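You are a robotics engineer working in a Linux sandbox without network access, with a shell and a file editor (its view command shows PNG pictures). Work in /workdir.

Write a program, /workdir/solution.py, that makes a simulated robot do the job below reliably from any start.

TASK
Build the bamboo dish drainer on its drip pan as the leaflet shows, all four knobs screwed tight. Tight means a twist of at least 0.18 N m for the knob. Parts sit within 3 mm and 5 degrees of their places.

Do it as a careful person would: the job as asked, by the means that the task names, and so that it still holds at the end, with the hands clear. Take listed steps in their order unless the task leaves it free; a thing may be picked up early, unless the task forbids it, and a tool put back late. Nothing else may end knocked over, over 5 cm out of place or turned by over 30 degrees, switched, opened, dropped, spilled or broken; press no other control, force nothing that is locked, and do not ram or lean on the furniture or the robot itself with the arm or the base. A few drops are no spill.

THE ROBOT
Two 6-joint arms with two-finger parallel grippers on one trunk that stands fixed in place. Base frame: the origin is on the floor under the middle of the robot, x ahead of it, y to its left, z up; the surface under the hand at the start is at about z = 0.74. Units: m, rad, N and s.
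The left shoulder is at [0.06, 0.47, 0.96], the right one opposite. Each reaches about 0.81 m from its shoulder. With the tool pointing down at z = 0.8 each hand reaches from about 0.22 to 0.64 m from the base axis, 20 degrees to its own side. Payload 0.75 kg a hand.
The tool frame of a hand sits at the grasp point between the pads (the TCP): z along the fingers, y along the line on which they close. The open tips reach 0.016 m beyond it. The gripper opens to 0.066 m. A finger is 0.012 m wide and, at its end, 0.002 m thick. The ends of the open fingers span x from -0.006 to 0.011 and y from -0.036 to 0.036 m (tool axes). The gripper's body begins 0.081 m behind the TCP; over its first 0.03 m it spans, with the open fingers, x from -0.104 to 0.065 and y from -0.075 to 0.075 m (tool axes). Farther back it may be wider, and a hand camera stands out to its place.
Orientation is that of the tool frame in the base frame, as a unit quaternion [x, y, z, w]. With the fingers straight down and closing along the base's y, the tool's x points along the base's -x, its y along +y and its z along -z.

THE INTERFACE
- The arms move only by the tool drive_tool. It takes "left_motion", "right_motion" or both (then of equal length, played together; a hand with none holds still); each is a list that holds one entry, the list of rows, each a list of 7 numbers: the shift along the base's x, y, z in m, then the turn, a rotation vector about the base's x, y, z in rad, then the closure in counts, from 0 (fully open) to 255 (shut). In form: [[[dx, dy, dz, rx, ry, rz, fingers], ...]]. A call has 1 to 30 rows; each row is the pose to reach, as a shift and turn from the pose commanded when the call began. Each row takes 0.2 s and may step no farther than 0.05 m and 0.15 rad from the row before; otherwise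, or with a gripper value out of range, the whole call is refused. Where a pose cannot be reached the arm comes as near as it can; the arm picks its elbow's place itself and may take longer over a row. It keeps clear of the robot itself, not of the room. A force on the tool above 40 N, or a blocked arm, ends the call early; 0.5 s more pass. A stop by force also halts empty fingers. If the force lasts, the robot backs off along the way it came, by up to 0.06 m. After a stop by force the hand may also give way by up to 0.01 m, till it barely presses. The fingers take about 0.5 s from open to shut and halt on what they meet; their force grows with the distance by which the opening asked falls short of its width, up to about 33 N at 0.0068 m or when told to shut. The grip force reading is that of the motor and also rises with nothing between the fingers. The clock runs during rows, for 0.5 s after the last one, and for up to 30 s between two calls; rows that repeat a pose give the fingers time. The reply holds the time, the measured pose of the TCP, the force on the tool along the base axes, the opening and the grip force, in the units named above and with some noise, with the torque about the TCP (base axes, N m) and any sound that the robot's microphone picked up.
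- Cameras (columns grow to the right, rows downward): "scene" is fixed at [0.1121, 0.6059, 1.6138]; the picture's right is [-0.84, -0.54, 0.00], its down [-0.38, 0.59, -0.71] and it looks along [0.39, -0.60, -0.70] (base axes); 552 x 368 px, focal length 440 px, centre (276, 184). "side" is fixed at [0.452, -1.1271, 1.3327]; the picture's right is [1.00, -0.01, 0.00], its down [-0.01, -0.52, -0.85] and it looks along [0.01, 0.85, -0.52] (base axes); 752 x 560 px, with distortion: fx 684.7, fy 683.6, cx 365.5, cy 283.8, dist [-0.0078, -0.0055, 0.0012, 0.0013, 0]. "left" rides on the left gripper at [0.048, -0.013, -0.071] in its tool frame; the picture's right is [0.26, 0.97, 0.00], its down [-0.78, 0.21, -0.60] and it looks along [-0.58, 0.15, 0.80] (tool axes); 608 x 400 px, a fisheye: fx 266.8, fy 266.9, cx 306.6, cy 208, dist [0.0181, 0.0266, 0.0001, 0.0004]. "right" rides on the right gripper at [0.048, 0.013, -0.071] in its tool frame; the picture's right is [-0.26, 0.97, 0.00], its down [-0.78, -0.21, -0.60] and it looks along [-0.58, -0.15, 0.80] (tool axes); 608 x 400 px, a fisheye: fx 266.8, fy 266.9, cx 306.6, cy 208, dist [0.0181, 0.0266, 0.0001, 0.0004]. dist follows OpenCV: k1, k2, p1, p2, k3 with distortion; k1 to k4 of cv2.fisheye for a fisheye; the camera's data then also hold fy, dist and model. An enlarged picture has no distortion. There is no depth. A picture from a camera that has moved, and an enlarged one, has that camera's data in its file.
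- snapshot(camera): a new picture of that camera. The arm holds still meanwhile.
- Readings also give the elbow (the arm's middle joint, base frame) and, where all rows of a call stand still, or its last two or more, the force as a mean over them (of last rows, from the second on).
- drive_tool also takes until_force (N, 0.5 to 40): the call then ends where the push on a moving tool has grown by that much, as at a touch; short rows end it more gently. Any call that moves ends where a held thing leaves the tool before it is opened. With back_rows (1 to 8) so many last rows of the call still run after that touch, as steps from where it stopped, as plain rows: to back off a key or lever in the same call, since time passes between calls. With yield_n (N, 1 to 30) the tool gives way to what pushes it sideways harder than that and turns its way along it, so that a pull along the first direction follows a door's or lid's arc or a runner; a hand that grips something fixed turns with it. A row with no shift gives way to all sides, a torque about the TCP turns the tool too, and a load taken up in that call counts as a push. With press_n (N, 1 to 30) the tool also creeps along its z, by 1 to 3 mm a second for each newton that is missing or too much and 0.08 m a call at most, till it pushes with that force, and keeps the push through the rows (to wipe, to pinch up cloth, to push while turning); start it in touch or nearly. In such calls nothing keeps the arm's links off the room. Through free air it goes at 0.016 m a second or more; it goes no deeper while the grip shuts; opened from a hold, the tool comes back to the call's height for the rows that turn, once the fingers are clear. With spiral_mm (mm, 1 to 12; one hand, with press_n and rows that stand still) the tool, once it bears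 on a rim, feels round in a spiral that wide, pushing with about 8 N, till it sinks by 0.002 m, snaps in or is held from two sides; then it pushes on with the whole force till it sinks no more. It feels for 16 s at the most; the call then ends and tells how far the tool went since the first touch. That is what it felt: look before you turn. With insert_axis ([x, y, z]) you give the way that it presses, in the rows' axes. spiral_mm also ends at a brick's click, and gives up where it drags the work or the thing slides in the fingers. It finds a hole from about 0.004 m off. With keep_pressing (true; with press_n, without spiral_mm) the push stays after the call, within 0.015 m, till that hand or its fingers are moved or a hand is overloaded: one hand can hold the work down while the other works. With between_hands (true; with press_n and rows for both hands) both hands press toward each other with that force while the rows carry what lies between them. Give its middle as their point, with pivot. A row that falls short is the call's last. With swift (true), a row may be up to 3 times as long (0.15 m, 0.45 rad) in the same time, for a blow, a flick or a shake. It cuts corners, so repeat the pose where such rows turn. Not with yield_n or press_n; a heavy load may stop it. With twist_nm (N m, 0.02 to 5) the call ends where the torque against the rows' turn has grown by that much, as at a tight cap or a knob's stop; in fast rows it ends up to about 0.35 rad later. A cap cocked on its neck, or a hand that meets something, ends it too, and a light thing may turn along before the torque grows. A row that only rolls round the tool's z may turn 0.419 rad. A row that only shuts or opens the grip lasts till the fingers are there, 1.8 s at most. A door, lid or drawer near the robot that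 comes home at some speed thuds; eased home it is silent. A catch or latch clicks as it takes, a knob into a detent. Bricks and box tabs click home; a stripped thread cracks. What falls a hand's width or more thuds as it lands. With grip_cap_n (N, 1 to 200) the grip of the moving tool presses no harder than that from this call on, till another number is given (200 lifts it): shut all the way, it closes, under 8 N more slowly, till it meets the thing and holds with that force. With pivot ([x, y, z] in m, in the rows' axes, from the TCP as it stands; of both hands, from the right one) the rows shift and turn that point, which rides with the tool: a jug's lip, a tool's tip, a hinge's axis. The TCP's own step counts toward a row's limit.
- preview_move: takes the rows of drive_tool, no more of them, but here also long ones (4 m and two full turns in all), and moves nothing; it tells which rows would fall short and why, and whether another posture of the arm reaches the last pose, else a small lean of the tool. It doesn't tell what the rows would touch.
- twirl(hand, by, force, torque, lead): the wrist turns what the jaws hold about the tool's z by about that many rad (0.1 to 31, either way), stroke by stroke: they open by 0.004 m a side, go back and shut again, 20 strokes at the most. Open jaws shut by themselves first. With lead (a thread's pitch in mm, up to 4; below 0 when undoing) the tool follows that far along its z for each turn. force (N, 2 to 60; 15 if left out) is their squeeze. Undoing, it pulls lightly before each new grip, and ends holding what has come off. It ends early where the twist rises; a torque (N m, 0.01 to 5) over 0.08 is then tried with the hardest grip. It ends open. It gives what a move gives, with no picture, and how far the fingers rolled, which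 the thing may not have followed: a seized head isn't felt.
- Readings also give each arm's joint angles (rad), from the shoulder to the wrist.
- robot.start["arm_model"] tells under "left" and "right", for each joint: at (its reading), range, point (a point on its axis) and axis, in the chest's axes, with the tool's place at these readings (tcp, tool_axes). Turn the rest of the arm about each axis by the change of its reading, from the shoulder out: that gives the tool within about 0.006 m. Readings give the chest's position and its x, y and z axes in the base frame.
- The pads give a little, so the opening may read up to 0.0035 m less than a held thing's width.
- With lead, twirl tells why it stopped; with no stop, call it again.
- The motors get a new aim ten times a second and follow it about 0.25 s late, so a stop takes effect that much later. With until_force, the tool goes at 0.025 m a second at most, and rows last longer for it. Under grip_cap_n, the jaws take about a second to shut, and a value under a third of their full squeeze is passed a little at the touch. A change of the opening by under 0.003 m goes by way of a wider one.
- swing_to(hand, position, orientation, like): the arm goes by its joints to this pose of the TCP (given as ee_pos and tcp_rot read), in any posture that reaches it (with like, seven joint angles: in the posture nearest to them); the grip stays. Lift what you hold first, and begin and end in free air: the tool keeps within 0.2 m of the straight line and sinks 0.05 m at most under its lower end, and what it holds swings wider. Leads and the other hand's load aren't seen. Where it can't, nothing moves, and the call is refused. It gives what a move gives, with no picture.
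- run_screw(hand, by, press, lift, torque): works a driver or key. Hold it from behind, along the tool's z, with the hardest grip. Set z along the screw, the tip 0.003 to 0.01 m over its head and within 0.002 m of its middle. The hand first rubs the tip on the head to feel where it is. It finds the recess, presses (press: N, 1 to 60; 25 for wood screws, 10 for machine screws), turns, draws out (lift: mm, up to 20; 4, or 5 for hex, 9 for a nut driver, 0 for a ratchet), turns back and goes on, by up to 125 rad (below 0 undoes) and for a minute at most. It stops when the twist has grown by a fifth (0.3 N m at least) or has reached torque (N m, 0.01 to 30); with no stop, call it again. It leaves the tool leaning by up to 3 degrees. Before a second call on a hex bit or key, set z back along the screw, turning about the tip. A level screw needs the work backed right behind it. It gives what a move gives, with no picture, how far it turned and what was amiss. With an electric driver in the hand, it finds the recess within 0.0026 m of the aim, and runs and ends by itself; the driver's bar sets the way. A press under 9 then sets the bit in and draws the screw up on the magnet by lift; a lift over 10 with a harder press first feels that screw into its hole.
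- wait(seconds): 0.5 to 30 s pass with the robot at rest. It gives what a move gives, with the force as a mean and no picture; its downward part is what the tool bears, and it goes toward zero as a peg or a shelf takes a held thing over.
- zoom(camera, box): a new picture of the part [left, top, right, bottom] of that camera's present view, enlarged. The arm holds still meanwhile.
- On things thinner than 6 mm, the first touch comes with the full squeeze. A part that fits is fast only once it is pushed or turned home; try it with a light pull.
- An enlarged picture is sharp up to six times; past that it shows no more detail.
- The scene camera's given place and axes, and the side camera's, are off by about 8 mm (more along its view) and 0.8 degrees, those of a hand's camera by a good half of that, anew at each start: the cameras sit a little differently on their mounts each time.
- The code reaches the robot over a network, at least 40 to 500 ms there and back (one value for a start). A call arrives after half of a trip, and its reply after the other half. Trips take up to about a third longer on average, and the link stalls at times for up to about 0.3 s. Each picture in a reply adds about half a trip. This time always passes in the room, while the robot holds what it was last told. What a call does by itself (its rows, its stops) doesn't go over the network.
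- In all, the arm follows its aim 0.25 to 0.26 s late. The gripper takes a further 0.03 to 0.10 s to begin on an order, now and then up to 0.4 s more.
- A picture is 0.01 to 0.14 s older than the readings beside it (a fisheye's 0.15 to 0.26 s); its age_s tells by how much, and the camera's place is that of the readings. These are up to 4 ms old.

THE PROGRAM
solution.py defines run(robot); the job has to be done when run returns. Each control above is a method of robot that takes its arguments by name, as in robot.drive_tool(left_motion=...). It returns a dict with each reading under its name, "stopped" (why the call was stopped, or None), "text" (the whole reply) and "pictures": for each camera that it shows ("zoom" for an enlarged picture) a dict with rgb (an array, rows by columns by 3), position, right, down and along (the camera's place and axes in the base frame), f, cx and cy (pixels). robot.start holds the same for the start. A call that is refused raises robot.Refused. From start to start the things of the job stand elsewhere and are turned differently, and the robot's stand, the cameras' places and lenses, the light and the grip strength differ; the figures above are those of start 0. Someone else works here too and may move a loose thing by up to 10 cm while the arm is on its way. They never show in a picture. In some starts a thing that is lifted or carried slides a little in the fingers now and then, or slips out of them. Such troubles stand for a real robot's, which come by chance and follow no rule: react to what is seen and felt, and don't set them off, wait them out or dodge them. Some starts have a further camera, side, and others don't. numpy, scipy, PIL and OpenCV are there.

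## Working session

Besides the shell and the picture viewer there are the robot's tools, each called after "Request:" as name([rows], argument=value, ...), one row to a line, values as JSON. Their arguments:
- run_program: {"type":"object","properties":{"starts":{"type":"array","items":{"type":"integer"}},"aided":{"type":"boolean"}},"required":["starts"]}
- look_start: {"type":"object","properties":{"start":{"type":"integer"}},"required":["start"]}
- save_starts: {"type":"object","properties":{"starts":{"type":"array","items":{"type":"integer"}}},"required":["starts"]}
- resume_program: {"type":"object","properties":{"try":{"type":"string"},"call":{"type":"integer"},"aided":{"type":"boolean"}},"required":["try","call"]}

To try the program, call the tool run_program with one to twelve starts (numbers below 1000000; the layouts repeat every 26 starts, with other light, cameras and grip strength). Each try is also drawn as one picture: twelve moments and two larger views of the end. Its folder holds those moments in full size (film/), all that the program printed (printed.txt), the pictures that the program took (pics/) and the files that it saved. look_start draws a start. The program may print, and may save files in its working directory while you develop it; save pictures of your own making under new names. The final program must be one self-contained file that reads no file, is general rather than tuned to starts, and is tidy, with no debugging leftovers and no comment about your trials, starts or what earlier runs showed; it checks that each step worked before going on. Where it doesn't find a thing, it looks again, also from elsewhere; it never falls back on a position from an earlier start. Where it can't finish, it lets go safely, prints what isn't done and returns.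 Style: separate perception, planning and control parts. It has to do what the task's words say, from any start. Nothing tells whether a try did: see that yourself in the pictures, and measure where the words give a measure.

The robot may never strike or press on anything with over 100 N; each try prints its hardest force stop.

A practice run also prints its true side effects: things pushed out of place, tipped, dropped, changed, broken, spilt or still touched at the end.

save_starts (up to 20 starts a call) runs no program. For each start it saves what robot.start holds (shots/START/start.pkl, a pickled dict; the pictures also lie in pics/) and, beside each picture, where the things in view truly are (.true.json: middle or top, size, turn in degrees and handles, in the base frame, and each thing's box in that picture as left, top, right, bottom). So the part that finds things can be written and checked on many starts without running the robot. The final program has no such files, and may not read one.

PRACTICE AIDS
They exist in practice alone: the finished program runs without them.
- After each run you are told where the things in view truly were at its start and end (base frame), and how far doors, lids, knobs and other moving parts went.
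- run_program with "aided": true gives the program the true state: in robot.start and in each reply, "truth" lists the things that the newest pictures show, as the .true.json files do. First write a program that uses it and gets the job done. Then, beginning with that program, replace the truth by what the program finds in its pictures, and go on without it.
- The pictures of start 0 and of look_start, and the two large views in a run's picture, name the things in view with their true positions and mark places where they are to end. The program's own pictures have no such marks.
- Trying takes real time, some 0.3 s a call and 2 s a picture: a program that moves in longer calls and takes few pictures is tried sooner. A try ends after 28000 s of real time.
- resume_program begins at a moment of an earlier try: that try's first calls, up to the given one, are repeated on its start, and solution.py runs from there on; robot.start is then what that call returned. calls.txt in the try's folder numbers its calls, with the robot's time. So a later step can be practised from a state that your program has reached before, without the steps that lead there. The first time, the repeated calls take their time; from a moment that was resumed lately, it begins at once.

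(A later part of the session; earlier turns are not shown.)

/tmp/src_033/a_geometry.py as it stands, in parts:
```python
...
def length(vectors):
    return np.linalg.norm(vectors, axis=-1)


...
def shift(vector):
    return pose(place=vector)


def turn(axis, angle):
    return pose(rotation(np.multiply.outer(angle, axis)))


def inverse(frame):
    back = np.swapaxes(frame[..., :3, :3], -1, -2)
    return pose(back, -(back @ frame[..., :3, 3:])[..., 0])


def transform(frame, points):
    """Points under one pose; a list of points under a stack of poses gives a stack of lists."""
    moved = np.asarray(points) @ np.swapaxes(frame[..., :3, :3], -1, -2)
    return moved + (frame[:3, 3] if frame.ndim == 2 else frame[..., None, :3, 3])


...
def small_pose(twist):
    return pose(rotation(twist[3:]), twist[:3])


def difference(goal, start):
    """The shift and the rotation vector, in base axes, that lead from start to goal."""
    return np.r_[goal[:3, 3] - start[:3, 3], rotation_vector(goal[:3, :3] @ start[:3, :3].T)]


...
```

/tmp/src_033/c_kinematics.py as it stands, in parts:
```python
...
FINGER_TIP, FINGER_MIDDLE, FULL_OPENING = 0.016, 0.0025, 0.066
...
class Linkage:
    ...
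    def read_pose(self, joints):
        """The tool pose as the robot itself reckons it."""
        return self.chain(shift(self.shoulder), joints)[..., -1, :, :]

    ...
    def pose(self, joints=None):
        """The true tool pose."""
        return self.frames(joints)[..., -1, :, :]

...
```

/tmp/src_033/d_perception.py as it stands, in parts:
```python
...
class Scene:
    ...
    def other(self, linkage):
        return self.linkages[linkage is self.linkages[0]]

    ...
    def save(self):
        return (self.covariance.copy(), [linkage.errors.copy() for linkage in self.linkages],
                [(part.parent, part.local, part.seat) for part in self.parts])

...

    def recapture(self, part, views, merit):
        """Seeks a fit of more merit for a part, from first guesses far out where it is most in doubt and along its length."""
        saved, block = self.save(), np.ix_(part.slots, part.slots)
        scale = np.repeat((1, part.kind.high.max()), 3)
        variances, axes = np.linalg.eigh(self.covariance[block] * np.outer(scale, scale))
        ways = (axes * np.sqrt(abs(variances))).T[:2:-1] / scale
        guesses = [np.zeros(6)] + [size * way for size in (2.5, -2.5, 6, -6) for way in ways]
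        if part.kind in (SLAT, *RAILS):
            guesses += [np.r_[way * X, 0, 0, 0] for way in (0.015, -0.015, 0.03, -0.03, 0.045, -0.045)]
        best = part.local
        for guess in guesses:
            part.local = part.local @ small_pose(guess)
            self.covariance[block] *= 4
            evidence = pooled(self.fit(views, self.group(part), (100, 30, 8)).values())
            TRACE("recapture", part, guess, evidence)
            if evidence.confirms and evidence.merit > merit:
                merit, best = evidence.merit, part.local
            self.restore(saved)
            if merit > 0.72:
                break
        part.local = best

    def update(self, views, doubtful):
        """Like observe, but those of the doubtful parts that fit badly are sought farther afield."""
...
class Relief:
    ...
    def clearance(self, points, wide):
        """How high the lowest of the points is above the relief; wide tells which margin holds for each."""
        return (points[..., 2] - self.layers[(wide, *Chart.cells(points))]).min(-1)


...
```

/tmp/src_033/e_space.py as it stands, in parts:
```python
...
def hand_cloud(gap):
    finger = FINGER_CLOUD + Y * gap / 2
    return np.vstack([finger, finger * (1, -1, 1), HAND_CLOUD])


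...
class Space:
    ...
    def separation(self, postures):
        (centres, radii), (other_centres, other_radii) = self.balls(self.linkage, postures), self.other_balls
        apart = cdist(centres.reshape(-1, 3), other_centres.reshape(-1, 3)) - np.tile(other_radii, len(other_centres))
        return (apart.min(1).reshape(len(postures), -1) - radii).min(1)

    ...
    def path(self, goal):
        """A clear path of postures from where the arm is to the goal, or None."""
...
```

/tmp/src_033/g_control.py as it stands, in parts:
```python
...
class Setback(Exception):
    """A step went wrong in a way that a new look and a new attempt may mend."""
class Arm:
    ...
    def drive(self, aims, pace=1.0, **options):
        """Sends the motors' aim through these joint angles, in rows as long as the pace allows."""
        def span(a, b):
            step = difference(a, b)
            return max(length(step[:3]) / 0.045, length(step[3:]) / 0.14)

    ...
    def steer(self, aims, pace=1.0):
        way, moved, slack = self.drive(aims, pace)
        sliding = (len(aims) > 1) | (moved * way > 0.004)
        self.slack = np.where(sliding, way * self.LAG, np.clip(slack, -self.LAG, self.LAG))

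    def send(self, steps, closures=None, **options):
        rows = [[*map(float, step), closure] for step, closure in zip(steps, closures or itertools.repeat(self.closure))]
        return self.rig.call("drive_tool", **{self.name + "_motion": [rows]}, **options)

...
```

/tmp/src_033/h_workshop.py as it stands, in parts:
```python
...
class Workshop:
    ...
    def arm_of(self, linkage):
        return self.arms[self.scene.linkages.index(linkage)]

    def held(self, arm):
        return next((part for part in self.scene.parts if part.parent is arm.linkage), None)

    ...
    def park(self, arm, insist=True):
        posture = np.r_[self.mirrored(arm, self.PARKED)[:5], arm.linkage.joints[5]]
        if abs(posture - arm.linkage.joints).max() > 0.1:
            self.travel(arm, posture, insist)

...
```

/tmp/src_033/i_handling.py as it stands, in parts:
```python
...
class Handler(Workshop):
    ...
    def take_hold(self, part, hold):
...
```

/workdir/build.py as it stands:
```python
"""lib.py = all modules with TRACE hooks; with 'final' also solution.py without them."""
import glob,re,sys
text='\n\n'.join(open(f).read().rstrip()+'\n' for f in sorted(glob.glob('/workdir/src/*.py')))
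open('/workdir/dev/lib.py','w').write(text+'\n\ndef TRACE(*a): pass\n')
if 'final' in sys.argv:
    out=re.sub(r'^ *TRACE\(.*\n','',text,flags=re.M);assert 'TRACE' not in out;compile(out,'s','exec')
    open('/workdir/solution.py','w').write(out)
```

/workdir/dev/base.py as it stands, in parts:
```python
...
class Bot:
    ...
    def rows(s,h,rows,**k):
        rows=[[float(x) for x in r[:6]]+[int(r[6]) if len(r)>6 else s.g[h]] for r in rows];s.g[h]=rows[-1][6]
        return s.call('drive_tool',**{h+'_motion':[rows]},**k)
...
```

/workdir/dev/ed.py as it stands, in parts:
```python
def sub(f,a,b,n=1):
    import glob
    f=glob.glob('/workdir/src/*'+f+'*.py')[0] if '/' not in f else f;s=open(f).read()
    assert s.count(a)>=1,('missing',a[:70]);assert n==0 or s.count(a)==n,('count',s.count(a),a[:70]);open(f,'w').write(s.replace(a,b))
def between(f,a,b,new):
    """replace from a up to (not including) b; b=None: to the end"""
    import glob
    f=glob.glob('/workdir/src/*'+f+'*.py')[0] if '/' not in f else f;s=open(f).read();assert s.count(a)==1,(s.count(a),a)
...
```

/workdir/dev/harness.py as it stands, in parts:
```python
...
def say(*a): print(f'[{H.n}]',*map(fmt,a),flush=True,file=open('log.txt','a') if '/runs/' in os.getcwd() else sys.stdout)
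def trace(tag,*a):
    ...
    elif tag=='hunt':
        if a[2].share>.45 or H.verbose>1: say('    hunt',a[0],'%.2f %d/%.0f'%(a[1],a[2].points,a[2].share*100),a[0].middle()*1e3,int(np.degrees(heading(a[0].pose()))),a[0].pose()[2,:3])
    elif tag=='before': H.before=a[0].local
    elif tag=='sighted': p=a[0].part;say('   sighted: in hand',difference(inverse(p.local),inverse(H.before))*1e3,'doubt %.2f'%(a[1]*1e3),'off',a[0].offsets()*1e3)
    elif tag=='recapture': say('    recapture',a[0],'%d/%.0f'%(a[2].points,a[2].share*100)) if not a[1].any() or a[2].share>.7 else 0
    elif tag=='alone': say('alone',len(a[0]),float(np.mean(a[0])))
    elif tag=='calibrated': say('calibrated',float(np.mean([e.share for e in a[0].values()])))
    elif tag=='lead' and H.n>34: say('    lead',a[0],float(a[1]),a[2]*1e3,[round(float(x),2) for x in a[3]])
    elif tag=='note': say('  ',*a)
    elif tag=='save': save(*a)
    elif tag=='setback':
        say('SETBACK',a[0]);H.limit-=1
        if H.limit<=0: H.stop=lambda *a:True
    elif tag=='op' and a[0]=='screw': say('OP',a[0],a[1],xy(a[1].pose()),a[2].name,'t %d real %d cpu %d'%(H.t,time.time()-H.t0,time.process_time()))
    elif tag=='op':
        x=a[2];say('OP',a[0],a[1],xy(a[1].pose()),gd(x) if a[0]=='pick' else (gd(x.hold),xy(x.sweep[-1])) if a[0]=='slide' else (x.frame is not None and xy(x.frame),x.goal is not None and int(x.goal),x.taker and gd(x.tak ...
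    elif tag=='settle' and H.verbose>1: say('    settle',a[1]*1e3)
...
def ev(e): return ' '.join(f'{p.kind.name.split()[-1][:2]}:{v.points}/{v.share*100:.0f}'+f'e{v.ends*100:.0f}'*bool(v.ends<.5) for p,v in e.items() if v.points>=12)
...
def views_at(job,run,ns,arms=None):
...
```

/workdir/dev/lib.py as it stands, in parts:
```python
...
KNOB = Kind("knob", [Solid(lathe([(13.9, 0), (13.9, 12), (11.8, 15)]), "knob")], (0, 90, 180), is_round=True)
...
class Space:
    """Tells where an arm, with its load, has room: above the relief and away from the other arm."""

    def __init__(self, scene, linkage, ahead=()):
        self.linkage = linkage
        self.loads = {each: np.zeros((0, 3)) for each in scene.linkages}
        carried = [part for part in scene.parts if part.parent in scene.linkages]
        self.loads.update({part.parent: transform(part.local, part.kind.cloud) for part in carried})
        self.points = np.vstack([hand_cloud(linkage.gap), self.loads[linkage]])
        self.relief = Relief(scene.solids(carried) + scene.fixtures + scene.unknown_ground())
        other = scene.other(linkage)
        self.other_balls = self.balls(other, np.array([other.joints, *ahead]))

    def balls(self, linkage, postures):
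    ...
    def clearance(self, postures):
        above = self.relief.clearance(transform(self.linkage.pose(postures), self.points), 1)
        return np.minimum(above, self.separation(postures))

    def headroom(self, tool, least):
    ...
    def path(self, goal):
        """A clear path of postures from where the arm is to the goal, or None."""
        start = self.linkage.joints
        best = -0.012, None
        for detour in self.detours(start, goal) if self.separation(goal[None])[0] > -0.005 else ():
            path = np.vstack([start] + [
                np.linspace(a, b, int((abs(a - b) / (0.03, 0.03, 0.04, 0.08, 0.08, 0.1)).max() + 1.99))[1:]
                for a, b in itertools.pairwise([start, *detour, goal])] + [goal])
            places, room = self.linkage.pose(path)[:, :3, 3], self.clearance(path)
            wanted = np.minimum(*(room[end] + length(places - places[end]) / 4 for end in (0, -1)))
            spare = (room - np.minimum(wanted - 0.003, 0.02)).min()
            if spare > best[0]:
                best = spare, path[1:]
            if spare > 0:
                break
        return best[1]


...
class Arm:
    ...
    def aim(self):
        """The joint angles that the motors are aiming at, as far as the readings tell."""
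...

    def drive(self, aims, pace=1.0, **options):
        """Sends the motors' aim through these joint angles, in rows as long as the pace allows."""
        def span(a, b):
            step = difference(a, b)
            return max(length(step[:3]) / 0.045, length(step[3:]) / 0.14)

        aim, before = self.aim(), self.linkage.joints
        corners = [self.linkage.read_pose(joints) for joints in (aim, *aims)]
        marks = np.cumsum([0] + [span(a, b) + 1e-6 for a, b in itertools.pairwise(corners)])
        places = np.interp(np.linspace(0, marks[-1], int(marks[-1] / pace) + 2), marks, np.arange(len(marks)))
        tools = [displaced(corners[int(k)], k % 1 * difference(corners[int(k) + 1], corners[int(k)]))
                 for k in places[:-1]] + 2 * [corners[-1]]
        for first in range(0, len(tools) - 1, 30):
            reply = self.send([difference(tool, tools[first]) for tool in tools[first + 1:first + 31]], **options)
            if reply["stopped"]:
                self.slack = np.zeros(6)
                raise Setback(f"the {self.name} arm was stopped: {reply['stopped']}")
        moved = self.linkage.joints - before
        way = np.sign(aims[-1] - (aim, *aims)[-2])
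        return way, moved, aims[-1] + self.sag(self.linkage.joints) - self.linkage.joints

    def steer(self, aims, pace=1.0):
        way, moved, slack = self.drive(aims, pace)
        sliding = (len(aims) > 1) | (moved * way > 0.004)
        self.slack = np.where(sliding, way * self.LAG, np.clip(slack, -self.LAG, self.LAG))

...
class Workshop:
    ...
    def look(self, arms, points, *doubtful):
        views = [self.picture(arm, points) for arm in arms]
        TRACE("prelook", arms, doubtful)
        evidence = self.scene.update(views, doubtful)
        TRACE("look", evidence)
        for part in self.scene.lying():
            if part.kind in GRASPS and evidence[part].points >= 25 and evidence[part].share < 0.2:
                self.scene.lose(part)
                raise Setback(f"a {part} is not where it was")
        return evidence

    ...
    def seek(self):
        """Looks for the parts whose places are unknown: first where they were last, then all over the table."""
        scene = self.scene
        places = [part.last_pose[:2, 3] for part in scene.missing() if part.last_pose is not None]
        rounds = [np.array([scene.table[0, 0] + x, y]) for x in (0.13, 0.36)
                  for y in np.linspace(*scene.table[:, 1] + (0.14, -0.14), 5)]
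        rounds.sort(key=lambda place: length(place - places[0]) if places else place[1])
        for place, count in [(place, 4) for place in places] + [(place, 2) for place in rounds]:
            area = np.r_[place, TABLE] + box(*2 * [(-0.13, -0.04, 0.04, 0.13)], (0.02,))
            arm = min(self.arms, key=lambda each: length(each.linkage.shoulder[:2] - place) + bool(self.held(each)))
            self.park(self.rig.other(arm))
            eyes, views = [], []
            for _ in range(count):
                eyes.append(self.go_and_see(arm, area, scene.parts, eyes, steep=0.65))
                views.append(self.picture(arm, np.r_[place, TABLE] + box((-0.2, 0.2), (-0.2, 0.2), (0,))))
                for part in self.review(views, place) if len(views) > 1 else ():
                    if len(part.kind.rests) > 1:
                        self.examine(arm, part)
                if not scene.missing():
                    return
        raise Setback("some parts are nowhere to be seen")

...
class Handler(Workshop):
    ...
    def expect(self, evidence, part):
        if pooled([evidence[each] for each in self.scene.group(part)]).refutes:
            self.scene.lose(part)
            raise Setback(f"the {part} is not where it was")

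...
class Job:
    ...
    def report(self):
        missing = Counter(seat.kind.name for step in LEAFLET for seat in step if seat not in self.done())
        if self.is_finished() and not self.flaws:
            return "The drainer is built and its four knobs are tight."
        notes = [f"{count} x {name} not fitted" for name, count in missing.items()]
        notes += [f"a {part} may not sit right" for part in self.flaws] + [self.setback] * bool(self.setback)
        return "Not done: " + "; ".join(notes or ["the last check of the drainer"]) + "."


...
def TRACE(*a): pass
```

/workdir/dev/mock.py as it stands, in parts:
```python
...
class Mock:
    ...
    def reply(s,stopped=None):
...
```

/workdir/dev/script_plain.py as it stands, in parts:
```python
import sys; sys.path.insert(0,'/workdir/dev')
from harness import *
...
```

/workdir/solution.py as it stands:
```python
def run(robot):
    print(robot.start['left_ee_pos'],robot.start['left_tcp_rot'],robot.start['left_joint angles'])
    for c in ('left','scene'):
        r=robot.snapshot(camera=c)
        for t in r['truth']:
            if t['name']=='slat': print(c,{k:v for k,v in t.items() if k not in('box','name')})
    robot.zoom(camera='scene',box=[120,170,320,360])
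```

View /workdir/pics/m1.png

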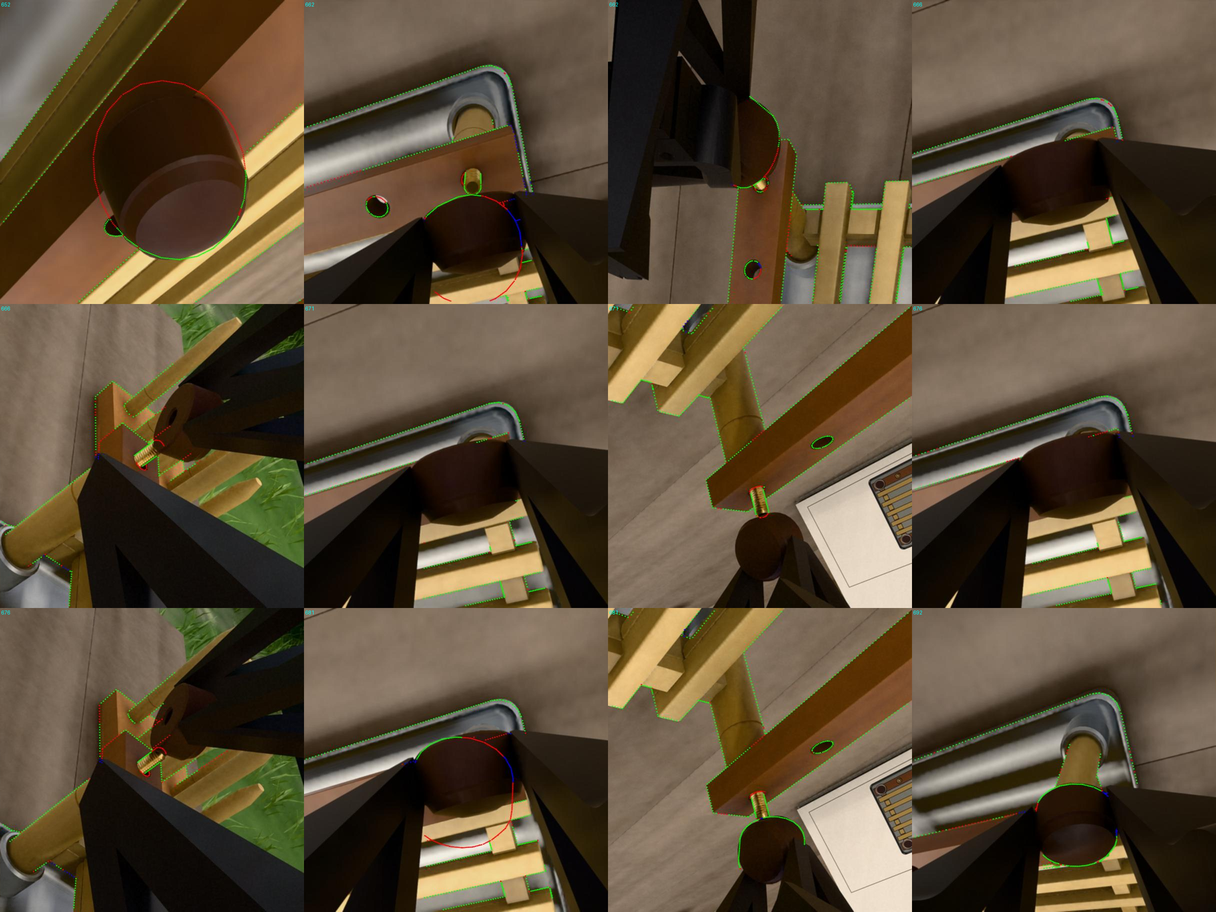

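```bash
cd /workdir/dev && cat > /tmp/e.py <<'E'
import sys; sys.path.insert(0,'/workdir/dev')
from ed import *
sub('e_','''    """Tells where an arm, with its load, has room: above the relief and away from the other arm."""

''','''    """Tells where an arm, with its load, has room: above the relief and away from the other arm."""

    DROOP = 0.25

''')
sub('e_','''        above = self.relief.clearance(transform(self.linkage.pose(postures), self.points), 1)
        return np.minimum(above, self.separation(postures))
''','''        """A load may tip in the fingers at any moment, so its ends are taken to hang lower than they do."""
        tools = self.linkage.pose(postures)
        points = transform(tools, self.points)
        load = points[:, :len(self.loads[self.linkage])]
        load[..., 2] -= self.DROOP * length(load[..., :2] - tools[:, None, :2, 3])
        return np.minimum(self.relief.clearance(points, 1), self.separation(postures))
''')
sub('e_','np.vstack([hand_cloud(linkage.gap), self.loads[linkage]])','np.vstack([self.loads[linkage], hand_cloud(linkage.gap)])')
sub('e_','''        start = self.linkage.joints
        best = -0.012, None''','''        start, marks = self.linkage.joints, np.vstack([np.zeros(3), self.loads[self.linkage][::10]])
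        best = -0.012, None''')
sub('e_','''            places, room = self.linkage.pose(path)[:, :3, 3], self.clearance(path)
            wanted = np.minimum(*(room[end] + length(places - places[end]) / 4 for end in (0, -1)))
''','''            places, room = transform(self.linkage.pose(path), marks), self.clearance(path)
            wanted = np.minimum(*(room[end] + length(places - places[end]).max(1) / 4 for end in (0, -1)))
''')
between('d_','    def recapture(self','''        best = part.local
''','''    def guesses(self, part):
        """Local poses from which to seek a part: far out where it is most in doubt, tipped in the fingers, slid lengthwise."""
        scale = np.repeat((1, part.kind.high.max()), 3)
        variances, axes = np.linalg.eigh(self.covariance[np.ix_(part.slots, part.slots)] * np.outer(scale, scale))
        ways = (axes * np.sqrt(abs(variances))).T[:2:-1] / scale
        result = [part.local]
        if part.parent in self.linkages:
            pads, angles = shift([FINGER_MIDDLE, 0, FINGER_TIP - 0.005]), (0.35, 0.7, 1.05) if part.kind.is_round else (0.25,)
            result += [pads @ turn(Y, side * angle) @ inverse(pads) @ part.local for angle in angles for side in (1, -1)]
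        result += [part.local @ small_pose(size * way) for size in (2.5, -2.5, 6, -6) for way in ways]
        if part.kind in (SLAT, *RAILS):
            result += [part.local @ shift(way * X) for way in (0.015, -0.015, 0.03, -0.03, 0.045, -0.045)]
        return result

    def recapture(self, part, views, merit):
        """Seeks a fit of more merit for a part, from many first guesses."""
        saved, block = self.save(), np.ix_(part.slots, part.slots)
''')
E
python3 /tmp/e.py; cat ed.py; grep -n "def guesses" -A40 ../src/d_perception.py; grep -n "FINGER_MIDDLE\|FINGER_TIP" ../src/c_kinematics.py; cat mk.sh; ls
```

```text
def sub(f,a,b,n=1):
    import glob
    f=glob.glob('/workdir/src/*'+f+'*.py')[0] if '/' not in f else f;s=open(f).read()
    assert s.count(a)>=1,('missing',a[:70]);assert n==0 or s.count(a)==n,('count',s.count(a),a[:70]);open(f,'w').write(s.replace(a,b))
def between(f,a,b,new):
    """replace from a up to (not including) b; b=None: to the end"""
    import glob
    f=glob.glob('/workdir/src/*'+f+'*.py')[0] if '/' not in f else f;s=open(f).read();assert s.count(a)==1,(s.count(a),a)
    i=s.index(a);j=len(s) if b is None else s.index(b,i+len(a));open(f,'w').write(s[:i]+new+s[j:])
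517:    def guesses(self, part):
518-        """Local poses from which to seek a part: far out where it is most in doubt, tipped in the fingers, slid lengthwise."""
519-        scale = np.repeat((1, part.kind.high.max()), 3)
520-        variances, axes = np.linalg.eigh(self.covariance[np.ix_(part.slots, part.slots)] * np.outer(scale, scale))
521-        ways = (axes * np.sqrt(abs(variances))).T[:2:-1] / scale
522-        result = [part.local]
523-        if part.parent in self.linkages:
524-            pads, angles = shift([FINGER_MIDDLE, 0, FINGER_TIP - 0.005]), (0.35, 0.7, 1.05) if part.kind.is_round else (0.25,)
525-            result += [pads @ turn(Y, side * angle) @ inverse(pads) @ part.local for angle in angles for side in (1, -1)]
526-        result += [part.local @ small_pose(size * way) for size in (2.5, -2.5, 6, -6) for way in ways]
527-        if part.kind in (SLAT, *RAILS):
528-            result += [part.local @ shift(way * X) for way in (0.015, -0.015, 0.03, -0.03, 0.045, -0.045)]
529-        return result
530-
531-    def recapture(self, part, views, merit):
532-        """Seeks a fit of more merit for a part, from many first guesses."""
533-        saved, block = self.save(), np.ix_(part.slots, part.slots)
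534-        best = part.local
535-        for guess in guesses:
536-            part.local = part.local @ small_pose(guess)
537-            self.covariance[block] *= 4
538-            evidence = pooled(self.fit(views, self.group(part), (100, 30, 8)).values())
539-            TRACE("recapture", part, guess, evidence)
540-            if evidence.confirms and evidence.merit > merit:
541-                merit, best = evidence.merit, part.local
542-            self.restore(saved)
543-            if merit > 0.72:
544-                break
545-        part.local = best
546-
547-    def update(self, views, doubtful):
548-        """Like observe, but those of the doubtful parts that fit badly are sought farther afield."""
549-        saved = self.save()
550-        evidence = self.observe(views)
551-        for part in doubtful:
552-            found = pooled([evidence[each] for each in self.group(part)])
553-            if found.points >= 12 and (found.share < 0.62 or found.ends < 0.45):
554-                self.restore(saved)
555-                self.recapture(part, views, found.merit + 0.1)
556-                saved = self.save()
557-                evidence = self.observe(views)
6:FINGER_TIP, FINGER_MIDDLE, FULL_OPENING = 0.016, 0.0025, 0.066
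109:        mirror = shift(2 * FINGER_MIDDLE * X) @ turn(Z, np.pi)
#!/bin/bash
cd /workdir; python3 build.py; cd dev
echo "$@" | xargs -n1 -P2 timeout 200 python3 mock.py 2>&1 | cut -c1-${W:-1000}
__pycache__
ba1.py
ba2.py
base.py
c1.py
c2.py
c3.py
c4.py
c5.py
cal
chroma.py
col1.py
d1.py
d2.py
d3.py
d4.py
dims.pkl
e1.py
ed.py
exp.py
fing.py
h1.py
h2.py
hand1.py
harness.py
kin1.py
kin2.py
kin3.py
lib.py
m2.py
m3.py
maps
mk.sh
mock.out
mock.py
p0.py
p1.py
p2.py
p3.py
p4.py
p5.py
p6.py
plot.py
r1.py
r2.py
r3.py
r4.py
r5.py
s1.py
s2.py
s3.py
script_plain.py
sift1.py
sim.py
t1.py
t2.py
t3.py
t4.py
times.txt
tools.py
vis.py
w1.py
y1.py
```

```bash
cd /workdir/dev && cat > /tmp/e.py <<'E'
import sys; sys.path.insert(0,'/workdir/dev')
from ed import *
sub('d_','''        if part.parent in self.linkages:
            pads, angles = shift([FINGER_MIDDLE, 0, FINGER_TIP - 0.005]), (0.35, 0.7, 1.05) if part.kind.is_round else (0.25,)
            result += [pads @ turn(Y, side * angle) @ inverse(pads) @ part.local for angle in angles for side in (1, -1)]
''','''        if part.kind is KNOB and part.parent in self.linkages:
            pads = shift([FINGER_MIDDLE, 0, FINGER_TIP - 0.005])
            result += list(pads @ turn(Y, np.array([0.35, -0.35, 0.7, -0.7, 1.05, -1.05])) @ inverse(pads) @ part.local)
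''')
sub('d_','''        for guess in guesses:
            part.local = part.local @ small_pose(guess)
''','''        for guess in self.guesses(part):
            part.local = guess
''')
sub('d_','TRACE("recapture", part, guess, evidence)','TRACE("recapture", part, guess - saved[2][self.parts.index(part)][1], evidence)')
sub('g_','''            reply = self.send([difference(tool, tools[first]) for tool in tools[first + 1:first + 31]], **options)
            if reply["stopped"]:
                self.slack = np.zeros(6)
                raise Setback(f"the {self.name} arm was stopped: {reply['stopped']}")
''','''            rows = tools[first + 1:first + 31]
            stopped = self.send([difference(tool, tools[first]) for tool in rows])["stopped"]
            TRACE("short", span(rows[-1], self.linkage.read_pose(self.aim())))
            if stopped or span(rows[-1], self.linkage.read_pose(self.aim())) > 1.2:
                self.slack = np.zeros(6)
                raise Setback(f"the {self.name} arm was stopped: {stopped or 'it fell short of its aim'}")
''')
sub('g_','def drive(self, aims, pace=1.0, **options):','def drive(self, aims, pace):')
sub('g_','def steer(self, aims, pace=1.0):','def steer(self, aims, pace):')
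sub('i_','''        scene = self.scene
        arm = self.take_hold(scene.pan, hold)
''','''        scene = self.scene
        self.park(self.arm_of(scene.other(hold.linkage)))
        arm = self.take_hold(scene.pan, hold)
''')
sub('h_','f"a {part} is not where it was"','f"the {part} is not where it was"')
sub('j_','f"a {part} may not sit right"','f"one {part} may not sit right"')
sub('/workdir/dev/harness.py',"    elif tag=='note':","    elif tag=='short': say('    SHORT',float(a[0])) if a[0]>.5 else 0\n    elif tag=='note':")
E
python3 /tmp/e.py; cd ..; python3 build.py; grep -n "steer\|\.drive(" src/*.py; cd dev; cat > /tmp/a.py <<'E'
import sys; sys.path.insert(0,'/workdir/dev')
from harness import *
for n in (662,666):
    job,x=load(None,'033_start139',n,'look')
    V=views_at(job,'033_start139',[n-1,n]);p=job.held()[0];L=p.local
    e=job.scene.update(V,x[1]);print(ev(e),difference(inverse(p.local),inverse(L))*1e3,p.pose()[2,:3])
E
python3 /tmp/a.py; grep -h behind ../runs/03[13]*/log.txt | awk '{print $3,$4}' | tr '\n' ' '
```

```text
src/g_control.py:70:    def steer(self, aims, pace):
src/g_control.py:71:        way, moved, slack = self.drive(aims, pace)
src/g_control.py:85:        self.drive(aims, pace)
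src/g_control.py:119:        self.steer([linkage.read_joints(shift(step) @ linkage.read_pose(self.aim()))], pace)
[662]     recapture knob 204/37
pa:140/97 ra:281/71 fr:120/82 sl:54/69 sl:92/98 sl:78/100 kn:225/70 [  -0.075   18.811   -3.951 -909.306   -6.458  -23.621] [0.006 0.79  0.612]
[666]     recapture knob 250/22
pa:111/87 bl:47/90 ra:108/69 fr:163/95 sl:24/96 sl:45/92 sl:78/97 kn:249/60 pe:18/0 pe:14/93 pe:52/97 pe:28/0e12 pe:18/67 [   -0.969    14.98     -1.162 -1278.327    -5.363   -15.145] [0.009 0.958 0.286]
[-11.4 3.3] [-11.2 3.2] [2.9 -3.6] [3.2 -3.5] [-9.0 4.0] [-2.7 1.3] [8.2 15.0] [-1.3 -4.8] [-1.3 -4.7] [-1.8 -4.4] [-8.6 1.0] [-1.8 0.9] [6.6 13.2] [2.3 1.5] [-1.8 0.9] [-4.5 6.1] [-4.9 4.5] [-3.4 1.4] [-2.2 -0.5] [-2.2 4.7] [0.5 0.6] [-9.0 4.9] [-1.2 0.5] [10.2 15.3] [1.6 -2.9] [-1.4 -2.6] [-9.6 2.7] [-0.1 2.1] [8.6 10.8] [-1.8 -5.6] [-2.0 -5.5] [-3.2 -5.0] [-6.0 -0.1] [-6.1 -0.1] [-4.6 0.5] [-2.7 0.8] [-6.1 2.7] [-2.7 1.2] [-7.3 9.7] [-5.9 4.3] [-2.2 0.6] [-3.4 3.0] [-0.5 0.6] [-11.2 3.9] [-1.8 0.4] [2.5 0.3] [-106.7 111.1] [-7.2 6.5] [-2.7 1.5] [-2.3 0.4] [-4.3 -0.8] [0.7 0.1] [-9.7 2.4] [-3.3 1.6] [-0.7 0.9] [-13.7 5.0] [2.3 -2.6] [2.7 -2.1] [3.2 -1.6] [-17.2 5.7] [1.1 -1.9] [-4.3 -1.0] [-0.8 0.5] [-7.5 4.0] [3.6 -1.3] [3.6 -1.3] [3.6 -1.1] 
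```

```bash
cd /workdir/dev && cat mock.py && ./mk.sh 6 3
```

```text
"""Runs the whole job on a kinematic mock robot without pictures."""
from harness import *
import harness
def from_map(n,s):
    E,P,s.table,fx=pickle.load(open(f'/workdir/dev/maps/{n}.pkl','rb'));s.fixtures=[(Solid(c,m),F) for c,m,F in fx]
    for l,e in zip(s.linkages,E): l.errors=e
    for p,l in zip(s.parts,P): p.local=l
    s.table[1,0]=max(transform(p.pose(),p.kind.corners)[:,0].max() for p in s.located())
    if s.pan.pose()[:2,1]@(1,-.3)<0: s.pan.local=s.pan.local@turn(Z,np.pi)
class Mock:
    class Refused(Exception): pass
    def __init__(s,n):
        s.start=pickle.load(open(f'/workdir/shots/{n}/start.pkl','rb'));s.t=0;s.gap={h:.066 for h in('left','right')};s.width={h:.028 for h in s.gap};s.rng=np.random.default_rng(int(os.environ.get('SEED',0)))
        s.cmd={h:pose(Rotation.from_quat(s.start[h+'_tcp_rot']).as_matrix(),s.start[h+'_ee_pos']) for h in s.gap};s.pics=0
    def reply(s,stopped=None):
        r=dict(time=s.t,text='time',stopped=stopped)
        for a in H.job.hands.arms:
            h=a.name;q=a.linkage.read_joints(s.cmd[h]);q=q+a.sag(q);q=np.clip(a.linkage.joints,q-a.LAG,q+a.LAG);T=a.linkage.read_pose(q)
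            r.update({h+'_tcp_rot':Rotation.from_matrix(T[:3,:3]).as_quat(),h+'_ee_pos':T[:3,3],h+'_finger_gap':s.gap[h],h+'_force':[0,0,0],h+'_torque':[0,0,0]})
        return r
    def drive_tool(s,**k):
        for h in s.gap:
            if h+'_motion' in k:
                R=np.array(k[h+'_motion'][0]);assert len(R)<=30;T=[s.cmd[h]]+[displaced(s.cmd[h],r[:6]) for r in R];D=np.array([difference(b,a) for a,b in zip(T,T[1:])])
                assert length(D[:,:3]).max()<=.05 and length(D[:,3:]).max()<=(.419 if 'grip_cap_n' in k else .15),D
                s.cmd[h]=T[-1];s.t+=.7+.2*len(R);s.gap[h]=(1-R[-1,6]/255)*.0655 if R[-1,6]<255 else s.width[h]-.0012
        return s.reply('torque' if 'twist_nm' in k else None)
def mock(n):
    r=Mock(n);job=H.job=Job(r);H.n=0;s=job.scene;from_map(n,s);h=job.hands;job.home_yaw=heading(s.pan.pose());log=[]
    for p in s.parts:
        if p.local is None: p.local=table_spots(s,Relief(s.solids()+s.fixtures),p.kind)[0];log.append(' (made up %s)'%p)
    def picture(*a): r.pics+=1
    def observe(views,**k):
        for p in s.parts:
            if p.parent in s.linkages: p.local=small_pose(r.rng.normal(size=6)*[5e-4,2e-4,5e-4,.002,.008,.002])@p.local
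            elif p.seat and not getattr(p,'snapped',0)==1+p.tight: f=Fitting.of_seated(s,p);p.local=shift(f.depth()*Z)@f.local;p.snapped=1+p.tight
        s.covariance*=.01
        return {p:Evidence(100,.9) for p in s.located()}
    h.picture=picture;s.observe=observe;c=h.close_on;sc=h.screw;sl=h.slide
    def close_on(arm,part,hold,*a): r.width[arm.name]=hold.width;c(arm,part,hold,*a)
    def screw(k,l): r.width[l.name]=.0278;sc(k,l)
    def slide(hold,sweep): sl(hold,sweep);s.pan.local=s.pan.local@small_pose(r.rng.normal(size=6)*[.003,.003,0,0,0,.03])
    h.close_on=close_on;h.screw=screw;h.slide=slide
    def save(*a):
        if H.stop and H.stop(*a): raise Halt()
    harness.save=save
    def say2(*a):
        t=' '.join(map(fmt,a))
        if V: print(H.n,t)
        elif a[0]=='OP': log.append(' '+str(a[2])[:4]+':'+a[4] if a[1]=='pick' else '@'+a[4][0] if a[1]=='screw' else ' SLIDE'+a[4][0]+a[4][1] if a[1]=='slide' else ':'+a[4][2] if a[4][2] else '' if a[4][1] is not False and not job.slide else '>%s'%a[4][0])
        elif a[0]=='SETBACK' or 'Error' in t: log.append(' !!'+t)
    harness.say=say2;t=time.time();go(job);print(n,'calls',H.n,'pics',r.pics,'t %d cpu %d'%(r.t,time.time()-t),'DONE' if job.is_finished() else 'FAIL',''.join(log),flush=True)
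    return job
V='v' in sys.argv
if __name__=='__main__':
    for n in sys.argv[1:]:
        if n!='v': mock(n)
3 calls 486 pics 228 t 1005 cpu 57 DONE  slat:L2/12>(0.52,0.28,-179) knob:R1/0>(0.57,-0.39,5) thre:R2/0>(0.48,-0.57,-21) slat:L2/24>(0.48,0.36,17) slat:L2/24>(0.48,0.47,12) knob:R1/36>(0.57,-0.28,67) SLIDER72/12(0.42,-0.00,-90) end :R85/45 end :R12/90>(0.56,-0.20,-11) end :R85/45 slat:L2/0 slat:L2/12 slat:L2/12 slat:L2/12 slat:L2/24 thre:R2/0 four:L1/24 knob:L2/0@l knob:R1/0@r knob:L0/0@l knob:R0/0@r long:R2/15 long:R3/30 long:R0/45 long:R3/55 shor:R0/0 shor:R0/0 shor:R2/15
6 calls 479 pics 228 t 953 cpu 59 DONE  knob:R1/0>(0.40,-0.26,7) knob:L2/0>(0.38,0.26,80) knob:R0/0>(0.44,-0.29,34) thre:R2/0>(0.52,-0.47,-140) slat:L27/12>(0.57,0.28,179) slat:L2/24>(0.59,0.41,128) SLIDER52/12(0.42,-0.02,-89) end :R84/45 end :R17/90>(0.49,-0.70,-179) end :R85/45 slat:L2/12 slat:L2/12 slat:L2/12 slat:L2/24 slat:L2/24 thre:R2/0 four:L32/24 knob:R0/0@r knob:L1/0@l knob:R1/0@r knob:L0/0@l long:R2/15 long:R3/30 long:R3/30 long:R0/45 shor:R0/0 shor:R0/0 shor:R2/15
```

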